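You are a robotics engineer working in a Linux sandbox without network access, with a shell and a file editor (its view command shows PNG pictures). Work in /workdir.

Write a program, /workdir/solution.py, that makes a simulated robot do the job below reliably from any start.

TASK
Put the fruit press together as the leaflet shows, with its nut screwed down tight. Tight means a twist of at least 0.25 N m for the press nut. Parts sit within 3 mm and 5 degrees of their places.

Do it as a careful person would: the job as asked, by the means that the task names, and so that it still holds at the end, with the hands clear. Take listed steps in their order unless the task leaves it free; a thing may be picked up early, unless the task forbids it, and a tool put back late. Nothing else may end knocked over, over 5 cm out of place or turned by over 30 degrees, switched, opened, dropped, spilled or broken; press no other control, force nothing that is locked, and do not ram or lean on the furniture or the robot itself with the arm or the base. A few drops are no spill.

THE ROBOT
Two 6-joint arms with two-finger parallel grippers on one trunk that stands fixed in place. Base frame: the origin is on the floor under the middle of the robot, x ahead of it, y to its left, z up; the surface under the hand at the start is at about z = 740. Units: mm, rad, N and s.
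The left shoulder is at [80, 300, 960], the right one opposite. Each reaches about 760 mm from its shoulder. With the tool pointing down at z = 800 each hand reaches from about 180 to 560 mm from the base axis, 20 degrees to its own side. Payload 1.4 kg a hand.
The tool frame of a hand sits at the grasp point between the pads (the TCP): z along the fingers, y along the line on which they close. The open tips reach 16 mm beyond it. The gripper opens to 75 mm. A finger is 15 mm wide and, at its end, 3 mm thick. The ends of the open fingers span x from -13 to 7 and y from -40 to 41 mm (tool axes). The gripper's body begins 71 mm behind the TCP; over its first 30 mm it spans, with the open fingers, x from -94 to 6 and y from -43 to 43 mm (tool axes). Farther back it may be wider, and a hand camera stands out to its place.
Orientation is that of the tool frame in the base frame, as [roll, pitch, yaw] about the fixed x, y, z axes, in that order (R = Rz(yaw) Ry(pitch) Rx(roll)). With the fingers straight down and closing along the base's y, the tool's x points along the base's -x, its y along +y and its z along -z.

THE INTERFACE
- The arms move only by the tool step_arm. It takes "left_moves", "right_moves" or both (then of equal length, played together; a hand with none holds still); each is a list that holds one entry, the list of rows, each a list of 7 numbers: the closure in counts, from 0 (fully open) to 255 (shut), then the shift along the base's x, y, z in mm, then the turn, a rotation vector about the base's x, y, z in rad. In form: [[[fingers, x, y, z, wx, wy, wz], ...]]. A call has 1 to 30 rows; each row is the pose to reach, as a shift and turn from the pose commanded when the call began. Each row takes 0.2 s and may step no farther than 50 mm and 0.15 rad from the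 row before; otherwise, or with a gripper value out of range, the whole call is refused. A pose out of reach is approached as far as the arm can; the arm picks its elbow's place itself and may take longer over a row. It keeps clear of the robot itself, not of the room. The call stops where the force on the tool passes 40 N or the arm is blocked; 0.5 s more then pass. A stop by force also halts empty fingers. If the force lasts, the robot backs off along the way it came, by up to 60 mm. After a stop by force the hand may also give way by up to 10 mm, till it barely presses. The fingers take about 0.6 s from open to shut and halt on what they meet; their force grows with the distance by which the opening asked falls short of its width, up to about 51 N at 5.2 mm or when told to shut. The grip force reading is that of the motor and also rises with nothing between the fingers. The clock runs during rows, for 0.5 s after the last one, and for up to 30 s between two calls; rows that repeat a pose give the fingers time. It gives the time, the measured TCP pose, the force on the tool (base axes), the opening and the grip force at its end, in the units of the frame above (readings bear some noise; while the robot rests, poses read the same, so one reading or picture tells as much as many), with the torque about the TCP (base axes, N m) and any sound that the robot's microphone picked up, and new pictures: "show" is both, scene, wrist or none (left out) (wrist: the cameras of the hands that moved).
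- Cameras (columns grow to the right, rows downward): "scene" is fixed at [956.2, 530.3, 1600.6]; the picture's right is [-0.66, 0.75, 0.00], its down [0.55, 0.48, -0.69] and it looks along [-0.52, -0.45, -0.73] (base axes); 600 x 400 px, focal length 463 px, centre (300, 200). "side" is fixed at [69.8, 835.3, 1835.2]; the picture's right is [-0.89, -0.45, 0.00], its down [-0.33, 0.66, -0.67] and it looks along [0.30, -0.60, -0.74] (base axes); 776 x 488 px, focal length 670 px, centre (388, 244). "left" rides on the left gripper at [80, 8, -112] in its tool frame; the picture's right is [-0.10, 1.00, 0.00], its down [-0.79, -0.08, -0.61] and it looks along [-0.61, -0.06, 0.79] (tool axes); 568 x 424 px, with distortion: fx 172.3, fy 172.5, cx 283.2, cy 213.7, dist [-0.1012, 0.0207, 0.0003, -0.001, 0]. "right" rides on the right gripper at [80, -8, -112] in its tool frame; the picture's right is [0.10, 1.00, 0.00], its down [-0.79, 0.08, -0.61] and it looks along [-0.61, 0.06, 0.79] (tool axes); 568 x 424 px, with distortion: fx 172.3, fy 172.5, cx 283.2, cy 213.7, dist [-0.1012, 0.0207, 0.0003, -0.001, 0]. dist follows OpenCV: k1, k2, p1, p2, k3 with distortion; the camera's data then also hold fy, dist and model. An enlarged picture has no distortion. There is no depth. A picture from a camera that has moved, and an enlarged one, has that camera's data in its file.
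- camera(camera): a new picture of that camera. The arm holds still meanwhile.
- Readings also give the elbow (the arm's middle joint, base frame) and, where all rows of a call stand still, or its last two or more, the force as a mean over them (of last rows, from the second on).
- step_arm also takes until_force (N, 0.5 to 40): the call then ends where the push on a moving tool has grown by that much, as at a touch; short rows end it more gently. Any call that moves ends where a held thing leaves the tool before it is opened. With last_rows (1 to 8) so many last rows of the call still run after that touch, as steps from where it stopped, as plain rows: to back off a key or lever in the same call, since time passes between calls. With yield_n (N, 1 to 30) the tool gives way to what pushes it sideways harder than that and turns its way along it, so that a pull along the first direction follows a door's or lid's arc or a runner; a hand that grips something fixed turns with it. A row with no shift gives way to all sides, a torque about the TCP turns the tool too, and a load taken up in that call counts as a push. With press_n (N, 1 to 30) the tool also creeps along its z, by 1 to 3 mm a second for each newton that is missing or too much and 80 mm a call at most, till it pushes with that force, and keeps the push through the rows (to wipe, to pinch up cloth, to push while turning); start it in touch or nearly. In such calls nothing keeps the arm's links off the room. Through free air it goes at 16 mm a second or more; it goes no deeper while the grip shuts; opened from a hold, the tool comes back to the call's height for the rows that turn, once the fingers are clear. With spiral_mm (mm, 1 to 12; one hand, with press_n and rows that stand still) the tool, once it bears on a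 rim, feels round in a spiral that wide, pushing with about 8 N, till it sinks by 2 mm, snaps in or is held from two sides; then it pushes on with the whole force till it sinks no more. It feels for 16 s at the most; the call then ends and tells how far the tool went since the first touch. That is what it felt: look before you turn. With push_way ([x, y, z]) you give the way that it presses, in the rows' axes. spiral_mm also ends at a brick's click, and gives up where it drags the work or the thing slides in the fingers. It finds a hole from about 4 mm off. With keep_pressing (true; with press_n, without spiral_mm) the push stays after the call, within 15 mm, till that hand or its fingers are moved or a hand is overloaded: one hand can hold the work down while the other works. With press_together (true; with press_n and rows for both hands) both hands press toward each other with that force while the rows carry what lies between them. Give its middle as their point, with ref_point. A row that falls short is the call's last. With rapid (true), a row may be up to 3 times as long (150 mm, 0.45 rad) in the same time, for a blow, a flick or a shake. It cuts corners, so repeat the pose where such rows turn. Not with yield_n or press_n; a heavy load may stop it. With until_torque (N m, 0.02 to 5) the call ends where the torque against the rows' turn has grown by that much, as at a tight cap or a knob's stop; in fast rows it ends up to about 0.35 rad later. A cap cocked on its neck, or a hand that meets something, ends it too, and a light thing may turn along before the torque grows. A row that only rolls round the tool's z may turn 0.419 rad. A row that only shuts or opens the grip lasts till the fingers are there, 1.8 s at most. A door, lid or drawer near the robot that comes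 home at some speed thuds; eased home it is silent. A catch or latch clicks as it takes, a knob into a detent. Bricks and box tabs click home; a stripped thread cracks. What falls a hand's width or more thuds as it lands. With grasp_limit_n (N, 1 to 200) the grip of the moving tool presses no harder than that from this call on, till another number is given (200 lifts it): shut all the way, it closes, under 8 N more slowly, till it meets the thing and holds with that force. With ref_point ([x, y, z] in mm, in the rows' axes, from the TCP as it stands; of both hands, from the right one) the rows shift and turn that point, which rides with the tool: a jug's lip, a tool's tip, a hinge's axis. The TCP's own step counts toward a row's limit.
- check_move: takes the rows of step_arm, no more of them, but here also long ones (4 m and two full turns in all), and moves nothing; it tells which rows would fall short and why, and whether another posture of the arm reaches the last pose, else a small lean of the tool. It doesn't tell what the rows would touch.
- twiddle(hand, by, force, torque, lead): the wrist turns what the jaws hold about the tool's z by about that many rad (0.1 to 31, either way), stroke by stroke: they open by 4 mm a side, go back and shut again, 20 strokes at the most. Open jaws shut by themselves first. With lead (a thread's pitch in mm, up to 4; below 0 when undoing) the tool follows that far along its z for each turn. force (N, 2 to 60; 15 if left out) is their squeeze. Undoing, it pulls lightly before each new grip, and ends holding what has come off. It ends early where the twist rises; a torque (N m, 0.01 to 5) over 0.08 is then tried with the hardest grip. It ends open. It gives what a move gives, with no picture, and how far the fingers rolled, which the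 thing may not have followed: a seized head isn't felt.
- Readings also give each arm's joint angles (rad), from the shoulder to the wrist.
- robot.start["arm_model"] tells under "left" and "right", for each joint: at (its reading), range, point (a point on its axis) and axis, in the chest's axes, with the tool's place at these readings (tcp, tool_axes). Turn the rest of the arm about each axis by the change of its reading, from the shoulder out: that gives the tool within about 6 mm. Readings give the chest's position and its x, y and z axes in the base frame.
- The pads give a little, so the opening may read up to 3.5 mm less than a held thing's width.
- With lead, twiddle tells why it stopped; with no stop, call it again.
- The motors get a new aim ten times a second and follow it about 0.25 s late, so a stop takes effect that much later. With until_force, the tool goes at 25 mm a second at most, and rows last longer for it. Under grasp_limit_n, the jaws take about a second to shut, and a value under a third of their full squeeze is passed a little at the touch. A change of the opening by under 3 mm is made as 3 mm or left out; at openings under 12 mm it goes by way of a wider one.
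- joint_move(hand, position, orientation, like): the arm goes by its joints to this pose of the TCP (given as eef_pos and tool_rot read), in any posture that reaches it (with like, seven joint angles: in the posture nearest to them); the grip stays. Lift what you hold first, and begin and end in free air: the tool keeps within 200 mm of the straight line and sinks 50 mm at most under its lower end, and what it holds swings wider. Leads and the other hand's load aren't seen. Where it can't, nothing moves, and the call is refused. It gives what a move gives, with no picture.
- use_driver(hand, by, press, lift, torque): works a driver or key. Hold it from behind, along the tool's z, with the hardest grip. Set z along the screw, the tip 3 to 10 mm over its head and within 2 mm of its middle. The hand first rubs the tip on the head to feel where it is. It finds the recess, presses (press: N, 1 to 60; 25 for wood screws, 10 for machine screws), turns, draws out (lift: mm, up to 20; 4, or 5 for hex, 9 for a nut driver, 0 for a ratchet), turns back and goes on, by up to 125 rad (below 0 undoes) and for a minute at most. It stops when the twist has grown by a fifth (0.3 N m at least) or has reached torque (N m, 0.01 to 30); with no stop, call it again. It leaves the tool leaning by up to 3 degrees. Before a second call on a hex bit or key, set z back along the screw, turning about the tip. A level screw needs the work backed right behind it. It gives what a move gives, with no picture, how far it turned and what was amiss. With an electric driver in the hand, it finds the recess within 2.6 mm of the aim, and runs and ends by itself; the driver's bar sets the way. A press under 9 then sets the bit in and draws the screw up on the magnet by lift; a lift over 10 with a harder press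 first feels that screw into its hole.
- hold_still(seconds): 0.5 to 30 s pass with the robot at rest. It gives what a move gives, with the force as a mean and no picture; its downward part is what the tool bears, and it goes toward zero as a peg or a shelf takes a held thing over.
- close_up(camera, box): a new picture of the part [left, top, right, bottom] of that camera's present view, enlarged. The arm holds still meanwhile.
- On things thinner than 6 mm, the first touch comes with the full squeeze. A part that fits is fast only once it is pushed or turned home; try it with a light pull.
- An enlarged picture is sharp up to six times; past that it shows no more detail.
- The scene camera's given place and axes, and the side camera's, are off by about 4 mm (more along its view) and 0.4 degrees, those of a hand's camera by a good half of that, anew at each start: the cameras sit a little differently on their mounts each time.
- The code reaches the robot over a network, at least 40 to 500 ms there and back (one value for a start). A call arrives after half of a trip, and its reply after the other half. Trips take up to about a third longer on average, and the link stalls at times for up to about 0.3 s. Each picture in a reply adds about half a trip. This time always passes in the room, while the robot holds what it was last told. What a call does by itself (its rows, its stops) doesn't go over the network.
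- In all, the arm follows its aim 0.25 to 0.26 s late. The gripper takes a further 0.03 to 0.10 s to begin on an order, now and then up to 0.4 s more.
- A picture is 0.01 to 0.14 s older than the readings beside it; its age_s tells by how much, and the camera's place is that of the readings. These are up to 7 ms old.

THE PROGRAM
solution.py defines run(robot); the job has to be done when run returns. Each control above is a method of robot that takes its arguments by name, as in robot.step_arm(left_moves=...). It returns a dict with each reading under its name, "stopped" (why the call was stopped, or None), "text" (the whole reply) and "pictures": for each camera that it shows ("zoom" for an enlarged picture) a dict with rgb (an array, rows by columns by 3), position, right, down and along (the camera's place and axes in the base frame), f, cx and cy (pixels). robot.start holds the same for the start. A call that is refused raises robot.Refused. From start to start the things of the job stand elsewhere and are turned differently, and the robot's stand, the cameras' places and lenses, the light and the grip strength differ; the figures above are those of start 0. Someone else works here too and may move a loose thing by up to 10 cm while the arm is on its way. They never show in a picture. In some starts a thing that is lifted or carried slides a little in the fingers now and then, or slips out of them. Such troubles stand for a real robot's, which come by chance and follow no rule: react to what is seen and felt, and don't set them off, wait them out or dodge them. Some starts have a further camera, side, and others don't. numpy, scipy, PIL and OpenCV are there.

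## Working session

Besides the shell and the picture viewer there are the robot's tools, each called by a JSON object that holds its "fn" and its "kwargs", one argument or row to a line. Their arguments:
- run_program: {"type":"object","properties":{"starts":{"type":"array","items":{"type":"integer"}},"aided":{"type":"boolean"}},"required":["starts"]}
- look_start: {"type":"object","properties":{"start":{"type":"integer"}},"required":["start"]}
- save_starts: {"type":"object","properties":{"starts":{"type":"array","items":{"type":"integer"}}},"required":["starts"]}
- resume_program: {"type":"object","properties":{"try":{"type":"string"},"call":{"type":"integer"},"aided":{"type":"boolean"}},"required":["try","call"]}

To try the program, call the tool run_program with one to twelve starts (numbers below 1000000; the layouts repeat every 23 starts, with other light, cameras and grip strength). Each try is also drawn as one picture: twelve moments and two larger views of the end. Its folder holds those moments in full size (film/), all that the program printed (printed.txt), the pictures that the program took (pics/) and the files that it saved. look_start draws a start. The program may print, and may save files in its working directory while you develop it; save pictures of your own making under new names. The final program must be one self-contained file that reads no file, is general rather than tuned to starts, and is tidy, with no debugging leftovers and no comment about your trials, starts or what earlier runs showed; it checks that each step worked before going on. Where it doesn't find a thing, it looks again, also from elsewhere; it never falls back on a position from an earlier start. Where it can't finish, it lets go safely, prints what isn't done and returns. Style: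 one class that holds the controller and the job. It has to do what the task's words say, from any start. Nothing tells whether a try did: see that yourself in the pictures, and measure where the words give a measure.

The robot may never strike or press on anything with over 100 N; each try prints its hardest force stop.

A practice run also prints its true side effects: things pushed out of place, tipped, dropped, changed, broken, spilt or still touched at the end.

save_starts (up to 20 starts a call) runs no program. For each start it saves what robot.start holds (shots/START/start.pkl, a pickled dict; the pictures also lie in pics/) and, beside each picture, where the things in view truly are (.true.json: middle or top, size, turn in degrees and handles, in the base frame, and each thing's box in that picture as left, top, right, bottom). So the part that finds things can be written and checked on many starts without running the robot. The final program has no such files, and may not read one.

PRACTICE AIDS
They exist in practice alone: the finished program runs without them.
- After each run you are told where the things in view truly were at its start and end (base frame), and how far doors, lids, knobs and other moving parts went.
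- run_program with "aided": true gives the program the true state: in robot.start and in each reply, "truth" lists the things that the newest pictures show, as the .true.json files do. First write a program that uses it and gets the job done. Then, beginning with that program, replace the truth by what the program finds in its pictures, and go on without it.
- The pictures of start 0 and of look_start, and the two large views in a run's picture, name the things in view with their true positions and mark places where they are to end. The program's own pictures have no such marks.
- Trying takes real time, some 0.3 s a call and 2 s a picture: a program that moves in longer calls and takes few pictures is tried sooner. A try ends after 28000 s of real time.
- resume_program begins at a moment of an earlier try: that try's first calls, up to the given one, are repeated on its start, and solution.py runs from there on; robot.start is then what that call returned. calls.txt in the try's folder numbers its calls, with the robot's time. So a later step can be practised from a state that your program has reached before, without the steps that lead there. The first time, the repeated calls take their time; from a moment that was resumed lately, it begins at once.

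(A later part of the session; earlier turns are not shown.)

```bash
cd /workdir; ls; wc -l src/*; cat dev/build.sh
```

```text
bench
dev
pics
runs
shots
solution.py
src
src_ctx6
src_ctx7
start0
  215 src/a_geo.py
  162 src/b_solid.py
  268 src/c_parts.py
  263 src/d_vision.py
  425 src/e_job.py
  501 src/f_job.py
 1834 total
#!/bin/bash
# build.sh [final | extra files...]
cd /workdir
if [ "$1" = final ]; then cat src/*.py > solution.py; else cat src/*.py dev/wrap.py "$@" > solution.py; fi
python -c "
import ast;ast.parse(open('solution.py').read())" && wc -l solution.py
```

```bash
cd /workdir; cat src/f_job.py | sed -n 1,420p
```

```text
    def survey(self):
        """Finds the stands and all loose parts, on either side of the press."""
        area = self.work_area(7)
        local = apply(inv(self.base.pose), area)
        sides = [local[:, 1] >= 0, local[:, 1] < 0]
        if self.working:
            self.park(self.working)
        overviews = [self.look('scene', np.vstack([area[side], area[side] + 100 * UP])) for side in sides]
        wanted = [[loaded(*STANDS[0], 2), 2], [BLOCK, 2], [PLATE, 2], [loaded(*STANDS[1], 2), 1], [NUT, 1], [COLLAR, 1],
                  [HOOP, 1]]
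        for zone, slant, swing in ((local[:, 0] < 90, 0.3, 0), (local[:, 0] > -50, 0.6, 0), (local[:, 0] < 0, 0.3, 0.6),
                                   (local[:, 0] > -150, 0.5, -0.6)):
            sights = []
            for overview, side in sorted(zip(overviews, sides), key=lambda pair: self.nearest_hand(area[pair[1]]) != self.working):
                view = self.view_from_above(self.nearest_hand(area[side]), area[side & zone], slant, swing)
                self.learn(view, BASE.shape, self.press_pose, self.shapes(self.base))
                sights.append(([overview, view], area[side]))
            for overview in overviews:
                overview.camera = self.camera_pose('scene', self.errors)
            for entry in wanted:
                part, count = entry
                for T in self.find(part, sights, count) if count else ():
                    entry[1] -= 1
                    for piece, place in getattr(part, 'pieces', [(part, np.eye(4))]):
                        self.add(piece, T @ place)
            if not any(count for _, count in wanted):
                self.bench = np.vstack([apply(thing.pose, thing.part.skin) for thing in self.things])
                return
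        raise RuntimeError('not to be found: ' + ', '.join(part.name for part, count in wanted if count))

    def make_out(self, thing, views, places, guesses):
        """Seeks a thing in the views: at the guesses, resting on the bench, or tumbled. Tells whether it is found."""
        part, others = self.with_contents(thing), self.shapes(thing, *self.contents(thing))
        gauges = [colour_gauge(view, part, others) for view in views]

        def gauge(points):
            return np.mean([one(points) for one in gauges], 0)

        resting = [T for rest in part.rests for T in search(views, part, rest, places, 4)]
        options = [(T, doubt(2.5, 1.5, 0.015, 0.05), 0.04) for T in [*guesses, *resting]]
        options += [(T, doubt(3, 3, 0.08, 0.08), 0) for T in search_tumbled(gauge, part, places, 8)]
        best = SURE
        for T, spread, bonus in options:
            found = fit(views, part.shape, T, spread, others)
            score = found.support * found.count / (found.count + 10) + 0.3 * gauge(apply(found.pose, part.core)) + bonus
            if score > best and unhindered(part, found.pose, others):
                best = score
                self.relocate(thing, found.pose)
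        return not thing.lost

    def hunt(self, thing, place):
        """Looks for a thing that isn't where it should be: from several sides, and ever farther around."""
        area = self.work_area(5)
        distances = np.linalg.norm((area - apply(thing.pose, thing.part.middle))[:, :2], axis=1)
        for radius in (140, 280, 1000):
            places, views = area[distances < radius], []
            points = np.vstack([places, places + 100 * UP])
            for slant, swing in ((0.55, 0.8), (0.55, -0.8), (0.25, 0)):
                views.append(self.view_from_above(self.nearest_hand(places), points, slant, swing))
                self.learn(views[-1], BASE.shape, self.press_pose, self.shapes(self.base))
                if swing <= 0:
                    views.append(self.look('scene', points))
                    if self.make_out(thing, views, places, [thing.pose, self.base.pose @ place]):
                        return
        raise RuntimeError(f'the {thing.part.name} is lost')

    # ---- planning

    def rate(self, part, poses, tools, openings, stops, obstacles, wanted):
        """For each hand and wanted grip on a part: its merit (0 where it won't do) in the best of the poses, and that
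        pose. stops() gives the poses that the tool has to pass on its way to where it grips."""
        merit, wanted = np.zeros((len(poses), 2, len(tools))), np.broadcast_to(wanted, (2, len(tools)))
        for side, hand in enumerate(SIDE):
            for opening in np.unique(openings[wanted[side]]):
                where, grip = np.nonzero(np.tile(wanted[side] & (openings == opening), (len(poses), 1)))
                ways, balls = np.array(stops(poses[where] @ tools[grip], grip)), gripper_balls(opening)
                spare = self.spare(hand, ways).min(0)
                clear = np.where((spare > 0.03) & (np.abs(ways[0, :, 2, 1]) < 0.75), 5.0, -1.0)
                for way in ways:
                    fine = clear > -0.5
                    least = clearance(placed_balls(way[fine], balls), balls[:, 3], obstacles, 5, bench=4)
                    clear[fine] = np.minimum(clear[fine], least)
                worth = 1.5 + np.minimum(spare / 0.2, 1) + 0.3 * clear - part.grips.costs[grip] / 2
                merit[where, side, grip] = np.maximum(worth, 0.1) * (clear > -0.5)
        return SimpleNamespace(merit=merit.max(0), poses=poses[merit.argmax(0)])

    def ways_to_take(self, thing, T, wanted=True):
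        part = thing.part
        return self.rate(part, T @ part.likes, part.grips.comes, part.grips.spans,
                         lambda tools, grip: [over(tools, height, part.grips.axial[grip]) for height in (0, 20, HOVER)],
                         self.obstacles(thing), wanted)

    def ways_to_leave(self, thing, poses, shifts, wanted=True):
        part = thing.part
        ways = self.rate(part, np.vstack([T @ turned(part.fits) for T in poses]), part.grips.holds,
                         np.minimum(part.grips.widths + GAP_TO_LEAVE, 75),
                         lambda tools, _: [tools, *shifted(tools, shifts[:, None])], self.obstacles(thing), wanted)
        ways.shifts = shifts
        return ways

    def ways_to_place(self, thing, place):
        T = self.base.pose @ place
        return self.ways_to_leave(thing, [T], thing.part.approach @ T[:3, :3].T)

    def best_plan(self, thing, takes, leaves):
        """The best hand and grip that serve both to take a thing and to leave it. Grips that have failed count less."""
        grips = thing.part.grips
        merits = np.sqrt(takes.merit * leaves.merit) * [[1.03 if hand == self.working else 1] for hand in SIDE]
        for failed in thing.failures:
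            merits[failed.side, grips.comes[:, :3, 2] @ failed.come[:3, 2] > 0.97] *= 0.85
        side, grip = np.unravel_index(merits.argmax(), merits.shape)
        return SimpleNamespace(thing=thing, side=side, hand=list(SIDE)[side], grip=grip, merit=merits.max(),
                               come=grips.comes[grip], start=takes.poses[side, grip], shifts=leaves.shifts,
                               end=inv(self.base.pose) @ leaves.poses[side, grip], final=False, nudge=False)

    def free_slots(self, thing):
        return [T for _, T, inside in self.slots(thing.part) if inside in (None, thing)]

    def free_spots(self, thing, rests, most):
        """Poses in which a thing may rest on the bench for a while, in a mixed order that favours the near ones."""
        part, here = thing.part, apply(thing.pose, thing.part.middle)
        outline = cv2.convexHull(self.bench[:, :2].astype(np.float32))
        places = [p for p in level(here[:2] + np.mgrid[-315:316:35, -315:316:35].reshape(2, -1).T, BENCH_Z)
                  if cv2.pointPolygonTest(outline, tuple(p[:2]), True) > 25]
        yaws = np.arange(0, 2 * np.pi / part.turns, np.pi / 6)
        poses = np.reshape([standing(*p, yaw) @ rest for p, yaw, rest in product(places, yaws, rests)], (-1, 4, 4))
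        skins = placed_balls(poses, part.skin) + UP
        poses = poses[clearance(skins, np.zeros(len(part.skin)), self.obstacles(thing), bench=100) > 12]
        order = np.linalg.norm(poses[:, :2, 3] - here[:2], axis=1) * np.random.default_rng(0).uniform(0.2, 1, len(poses))
        return list(poses[np.argsort(order)[:most]])

    def relay(self, direct, takes, leaves):
        """A plan that sets a thing down where a hand can take it on from, if that beats the direct plan."""
        thing, part, slots = direct.thing, direct.thing.part, self.free_slots(direct.thing)
        fallen = abs(thing.pose[2, 2]) < 0.9
        rests = part.rests[1 if slots else 0:None if fallen else 1]
        spots = [(T, part.approach) for T in slots] + [(T, SET_DOWN) for T in self.free_spots(thing, rests, 300)]
        best, merit = direct, 1.15 * direct.merit
        utmost = 2 * np.sqrt(min(takes.merit.max(), leaves.merit.max()))
        for count, (T, shifts) in enumerate(spots):
            if merit >= min(GOOD + 0.8 - count / 60, 0.88 * utmost) and (merit > 0 or utmost == 0):
                break
            first = self.best_plan(thing, takes, self.ways_to_leave(thing, [T], shifts, takes.merit > 0))
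            if first.merit > merit:
                onward = self.best_plan(thing, self.ways_to_take(thing, T, leaves.merit > 0), leaves)
                if onward.merit > merit:
                    best, merit = first, min(first.merit, onward.merit)
        return best

    def plan_for(self, thing, takes, place):
        """The next move that brings a thing to a place, or nearer to that; its merit is 0 if there is none."""
        leaves = self.ways_to_place(thing, place)
        plan = self.best_plan(thing, takes, leaves)
        plan.final = True
        plan.nudge = thing.part.slides and self.sits(thing, place, 8)
        if plan.merit < GOOD and not plan.nudge:
            plan = self.relay(plan, takes, leaves)
        if plan.merit == 0 and abs(thing.pose[2, 2]) < 0.99:
            slots = self.free_slots(thing)
            upright = slots or self.free_spots(thing, thing.part.rests[:1], 12) or [thing.pose]
            leaves = self.ways_to_leave(thing, upright, thing.part.approach if slots else SET_DOWN)
            plan = self.relay(self.best_plan(thing, takes, leaves), takes, leaves)
        return plan

    def choose(self, loose, places):
        """A plan to bring one of the loose things to the first of the places, such that the other places find things
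        too. A thing that has given trouble goes first."""
        takes = [self.ways_to_take(thing, thing.pose) for thing in loose]
        leaves = [self.ways_to_place(loose[0], place) for place in places]
        merits = np.array([[self.best_plan(*pair, leave).merit for pair in zip(loose, takes)] for leave in leaves])
        merits[0] = 2 * merits[0] + [20 * bool(thing.failures) for thing in loose]
        merits[0, linear_sum_assignment(merits, maximize=True)[1][0]] = np.inf
        for index in np.argsort(-merits[0])[:3]:
            plan = self.plan_for(loose[index], takes[index], places[0])
            if plan.merit > 0:
                return plan
        loose[merits[0].argmax()].lost = True
        raise RuntimeError(f'no hand can bring the {loose[0].part.name} to its place')

    # ---- handling

    def locate(self, hand, thing):
        """Measures where a thing is, from over it. A stand that holds it is easier to make out, and comes first."""
        skin, spread = apply(thing.pose, thing.part.skin), doubt(4, 1.5, 0.03 if thing.failures else 0.01, 0.06)
        if self.in_press(thing):
            views, spread = self.look_at_press(hand, skin), doubt(2, 2, 0.03, 0.04)
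        else:
            views = [self.look(hand, np.vstack([skin + shift for shift in 14 * np.vstack([np.eye(3), -np.eye(3)])]))]
        needed = FOUND
        for stand in [stand for stand, _, inside in self.slots(thing.part) if inside is thing]:
            found = fit(views, self.with_contents(stand).shape, stand.pose, doubt(4, 1.5, 0.005, 0.03),
                        self.shapes(stand, *self.contents(stand)))
            if found.support < 0.85 * FOUND:
                stand.lost = True
                raise RuntimeError(f'the {stand.part.name} is not where it was')
            self.relocate(stand, found.pose)
            spread, needed = (doubt(1.5, 0.3, 0.015, 0.03), 0.25) if thing.moved else (doubt(0.3, 0.3, 0.004, 0.01), 0)
        found = fit(views, thing.part.shape, thing.pose, spread, self.shapes(thing))
        if found.support < needed and found.count > 15:
            thing.lost = True
            raise RuntimeError(f'the {thing.part.name} is not where it was')
        thing.pose = found.pose

    def take(self, plan):
        """Grips a thing and, unless it is only to be nudged, lifts it."""
        hand, thing, arm, grips = plan.hand, plan.thing, self.arms[plan.hand], plan.thing.part.grips
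        shallow = pose((thing.part.drop + 1.5) * plan.nudge * UP)
        thing.pose, arm.axial = plan.start, grips.axial[plan.grip]
        self.set_fingers(hand, grips.spans[plan.grip])
        self.travel(hand, over(thing.pose @ plan.come, HOVER, arm.axial))
        self.locate(hand, thing)
        T = thing.pose @ shallow @ plan.come
        self.servo(hand, over(T, HOVER - 8, arm.axial), PAD, 3)
        self.glide(hand, over(T, 3, arm.axial))
        thing.lost = thing.moved = True
        if not self.servo(hand, T, PAD, 1.5):
            raise RuntimeError(f'the fingers do not get around the {thing.part.name}')
        if apply(T, FINGERTIP)[:, 2].min() < BENCH_Z + 4 and thing.part is STRAINER:
            self.glide(hand, shifted(T, -4 * UP), free=False)
        self.move_fingers(hand, 0)
        width = grips.widths[plan.grip]
        if not max(width - 4.5, 1) < arm.opening < width + 3:
            raise RuntimeError(f'the fingers missed the {thing.part.name}')
        # Closing centres the part and squares it to the pads; the rest of the tool's miss stays in the hold.
        miss = offset(inv(T @ pose(PAD)) @ self.tool(hand) @ pose(PAD), np.eye(4)) * [1, 0, 1, 0, 1, 0]
        arm.hold = pose(PAD) @ inv(twist(np.eye(4), miss)) @ inv(shallow @ grips.holds[plan.grip] @ pose(PAD))
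        arm.held, arm.first_hold, arm.width, arm.plan, thing.lost = thing, arm.hold, arm.opening, plan, False
        if not plan.nudge:
            skins = apply(thing.pose, thing.part.skin) + np.arange(2, LIFT + 1, 2)[:, None, None] * UP
            headroom = clearance(skins, np.zeros(skins.shape[1]), [(BASE.solid, self.base.pose)])
            tight = headroom < np.minimum(headroom[0] - 1, 1.9)
            rise = max(2 * tight.argmax() - 3, 4) if tight.any() and not self.in_press(thing) else LIFT
            self.glide(hand, over(self.tool(hand), rise, arm.axial), 8)
        arm.axial = False

    def examine_hold(self, hand, wary):
        """Measures how the held thing lies in the fingers. If wary, it believes only in a slide that is plain to see."""
        arm, thing = self.arms[hand], self.arms[hand].held
        points = apply(thing.pose, thing.part.skin)
        views = self.look_at_press(hand, points) if self.in_press(thing) else [self.look(hand, points)]
        T, lever = self.tool(hand), np.eye(6)
        lever[:3, 3:] = np.cross(arm.first_hold[:3, 3] - PAD, np.eye(3))
        arm.hold, best = arm.first_hold, FOUND
        for slide, swing in (thing.part.give, (3.5, 0.07), (8, 0.2)):
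            spread = np.kron(np.eye(2), T[:3, :3]) @ lever * [slide, 0.5, slide, 0.008, swing, 0.015]
            found = fit(views, thing.part.shape, T @ arm.first_hold, spread @ spread.T, self.shapes(thing))
            if found.support > best:
                arm.hold = inv(T) @ found.pose
            best = max(best, found.support + (0.1 if wary else 0.02), SURE * wary)
        self.move_held()

    def jiggle(self, hand, T, radius, force):
        """Presses down and feels round in a spiral, out to that radius and back."""
        turns = np.arange(0, 3 + radius / 2, 1 / 7)[1:]
        radii = radius * np.minimum(turns / (turns[-1] - 0.5), 2 * (turns[-1] - turns))
        circle = about(2, 2 * np.pi * turns)[..., 0] * radii[:, None]
        self.follow(hand, self.posture_for(hand, shifted(T, circle)), push=-force * UP, free=False)

    def lower(self, hand, target, height):
        """Lowers the held thing from that height into its guides. Tells whether it went home."""
        arm, searches = self.arms[hand], [(3, 3), (6.5, 3), (4, 7)]
        T = target @ inv(arm.hold)

        def miss():
            return (arm.held.pose - target)[:3, 3]

        home = max(0.25 * height, 3)
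        for stage in [height - 11, -3] if height > 15 else [-3]:
            self.glide(hand, shifted(T, stage * UP), 5, free=False)
            while miss()[2] > max(stage + 3, home) and searches:
                self.jiggle(hand, shifted(T, (miss()[2] - 2) * UP), *searches.pop(0))
        return miss()[2] < home + 1 and np.hypot(*miss()[:2]) < 9

    def leave(self, hand):
        """Eases the arm, opens the fingers and draws them up."""
        arm = self.arms[hand]
        self.follow(hand, [self.posture(hand)], free=False)
        arm.held.lost, arm.held = True, None
        self.move_fingers(hand, max(arm.opening + GAP_TO_LEAVE + 2, 13))
        self.glide(hand, shifted(self.tool(hand), LIFT * UP))

    def put(self, plan):
        """Brings the held thing to the plan's end and leaves it there."""
        hand, arm, thing = plan.hand, self.arms[plan.hand], plan.thing
        drop = thing.part.drop * (plan.final and not plan.nudge)

        def end(shift):
            return shifted(self.base.pose @ plan.end, shift)

        def servo(shift, tolerance):
            self.servo(hand, end(shift) @ inv(arm.hold), arm.hold[:3, 3], tolerance)

        if not plan.nudge:
            self.travel(hand, end(plan.shifts[0]) @ inv(arm.hold))
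            for wary in (True, False, True):
                self.examine_hold(hand, wary)
                servo(plan.shifts[-1] + 4 * UP, 2.5)
                servo(plan.shifts[-1], 1.0)
                if plan.shifts is SET_DOWN:
                    self.glide(hand, end(-4 * UP) @ inv(arm.hold), 5, free=False)
                    break
                if self.lower(hand, end(drop * UP), plan.shifts[-1][2] - drop):
                    break
                self.glide(hand, end(plan.shifts[-1] + 8 * UP) @ inv(arm.hold), free=False)
            else:
                raise RuntimeError(f'the {thing.part.name} does not go into its place')
        if plan.final and thing.part.slides:
            servo(max(thing.pose[2, 3] - end(0 * UP)[2, 3], drop) * UP, 1.2)
        self.leave(hand)
        thing.pose = end(0 * UP)
        if plan.final:
            views = self.look_at_press(hand, apply(thing.pose, thing.part.skin))
            found = fit(views, thing.part.shape, end(0 * UP), doubt(2, 1.5, 0.02, 0.03), self.shapes(thing))
            thing.pose, thing.lost = found.pose, found.support < 0.5
        else:
            thing.lost = False

    def sits(self, thing, place, play):
        """Whether a thing is in a place, give or take that play in the plane. The nut may be on its way down."""
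        miss = apart(thing.part, thing.pose, self.base.pose @ place)
        turn = np.linalg.norm(miss[3:] if thing.part.fits < 10 else tilt_of(thing.pose))
        lowest = NUT_SEAT - place[2, 3] - 3 if thing.part is NUT else -3
        return np.hypot(*miss[:2]) < play and lowest < miss[2] < 3 + (thing.part is NUT) and turn < 0.05 + play / 100

    def unload(self, failed):
        """Sets down what a hand still holds after its plan has failed: in a stand, or else on the bench."""
        thing, part, slots = failed.thing, failed.thing.part, self.free_slots(failed.thing)
        wanted = np.zeros((2, len(part.grips.costs)), bool)
        wanted[failed.side, failed.grip] = True
        options = [(self.free_spots(thing, [rest], 100), SET_DOWN) for rest in part.rests[::-1 if slots else 1]]
        for poses, shifts in [(slots if failed.final else [], part.approach)] + options:
            ways = poses and self.ways_to_leave(thing, poses, shifts, wanted)
            if ways and ways.merit.any():
                self.arms[failed.hand].plan = self.best_plan(thing, ways, ways)
                return self.put(self.arms[failed.hand].plan)
        raise RuntimeError(f'there is no room to set the {part.name} down')

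    def free_hand(self):
        """Draws the working hand out of its trouble, and empties it."""
        if self.working:
            hand, arm = self.working, self.arms[self.working]
            if not arm.held:
                self.move_fingers(hand, arm.opening + GAP_TO_LEAVE + 2)
            arm.bias = np.zeros(6)
            self.find_aim(hand)
            self.glide(hand, over(self.tool(hand), 10 if arm.held else LIFT, arm.axial), free=False)
            if arm.held:
                self.unload(arm.plan)

    # ---- screwing the nut down

    def crank_poses(self, hand, nut, lean, angles, rise=0.0):
        """The tool with its fingertips at the nut's bar, by those angles round from the side that faces away from it."""
        centre = np.r_[self.base.pose[:2, 3], nut.pose[2, 3] + BAR_HEIGHT - 8 + rise]
        bearing = bearing_of(hand, centre)
        R = tool_turn(bearing + 0.35 * (np.minimum(angles, np.pi) - np.pi / 2), lean)
        return pose(centre + CRANK_RADIUS * about(2, bearing + angles)[..., 0] - R @ TIP, R)

    def crank_angle(self, hand):
        centre = self.base.pose[:3, 3]
        way = apply(self.tool(hand), TIP) - centre
        return (np.arctan2(way[1], way[0]) - bearing_of(hand, centre) + 0.8) % (2 * np.pi) - 0.8

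    def choose_crank(self, nut):
        """The hand and the lean that serve best to push the bar round."""
        balls, obstacles = gripper_balls(0), self.obstacles(nut) + [(drum(17, 0, 41), nut.pose)]

        def merit(option):
            tools = np.vstack([self.crank_poses(option[0], nut, option[1], np.linspace(0.35, 4.5, 15), rise) for rise in (-4, 30)])
            spare = self.spare(option[0], tools).min()
            clear = clearance(placed_balls(tools, balls), balls[:, 3], obstacles).min()
            return min(spare / 0.2, 1) + min(clear / 5, 1) - 0.5 * option[1]

        return max(product(SIDE, np.arange(0.6, 1.25, 0.05)), key=merit)

    def strain(self, hand, nut, lean):
        """Leans the fingertips on the bar harder and harder. Tells whether it stands the full twist."""
        for share in (0.5, 0.8, 1, 1):
            angle = self.crank_angle(hand)
            way = about(2, bearing_of(hand, self.base.pose[:3, 3]) + angle - np.pi / 2)[:, 0]
            self.follow(hand, self.posture_for(hand, self.crank_poses(hand, nut, lean, np.full(2, angle))),
                        push=share * TWIST / CRANK_RADIUS * way, free=False)
            if angle - self.crank_angle(hand) > 0.3:
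                return False
        return angle - self.crank_angle(hand) < 0.06 and -self.arms[hand].force @ way * CRANK_RADIUS > TWIST / 2

    def crank(self, hand, nut, lean):
        """Pushes the bar on by about half a turn. Tells whether the nut has become tight."""
        def sweep(angles, rise=0.0):
            return self.posture_for(hand, self.crank_poses(hand, nut, lean, angles, rise))

        angle = (yaw_of(nut.pose) - bearing_of(hand, nut.pose[:3, 3]) - 0.8) % np.pi + 1.4
        self.travel(hand, self.crank_poses(hand, nut, lean, angle, 32))
        self.glide(hand, self.crank_poses(hand, nut, lean, angle))
        step = 0.7 if nut.pose[2, 3] < BENCH_Z + NUT_SEAT + 3 else 2.0
        tight = False
        while angle > 0.4 and not tight:
            start, angle = angle, max(angle - step, 0.35)
            self.follow(hand, sweep(np.linspace(start, angle, int((start - angle) / 0.25) + 2)[1:]), free=False)
            if self.crank_angle(hand) > angle + 0.3:
                tight = self.strain(hand, nut, lean)
                angle = self.crank_angle(hand)
        angle = self.crank_angle(hand) + 0.15
        self.follow(hand, [sweep(angle)] * 2 + [sweep(angle, rise) for rise in (11, 22, 32)], free=False)
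        return tight

    def look_at_nut(self, hand, nut):
        """Measures the height of the nut on the spindle and the turn of its bar."""
        centre = np.r_[self.base.pose[:2, 3], nut.pose[2, 3]]
        views = self.look_at_press(hand, centre + drum(62, -5, 45).corners[0])
        others = self.shapes(nut)
        seen = [[(view, thinned(visible_edges(view, NUT.shape, T, others), 150)) for view in views]
                for T in pose(centre) @ turned(48)[:24]]
        turn = np.argmax([sum(agreement(view, e, e.uv[None], 4)[0] for view, e in both if len(e.uv)) for both in seen])
        found = fit(views, NUT.shape, standing(*centre, turn * np.pi / 24), doubt(1, 2, 0.02, 0.1), others)
        nut.pose = found.pose
        if found.support < FOUND or np.linalg.norm(nut.pose[:2, 3] - centre[:2]) > 4 or tilt_of(nut.pose) > 0.12:
            nut.lost = True
            raise RuntimeError('the nut is not on the spindle')
```

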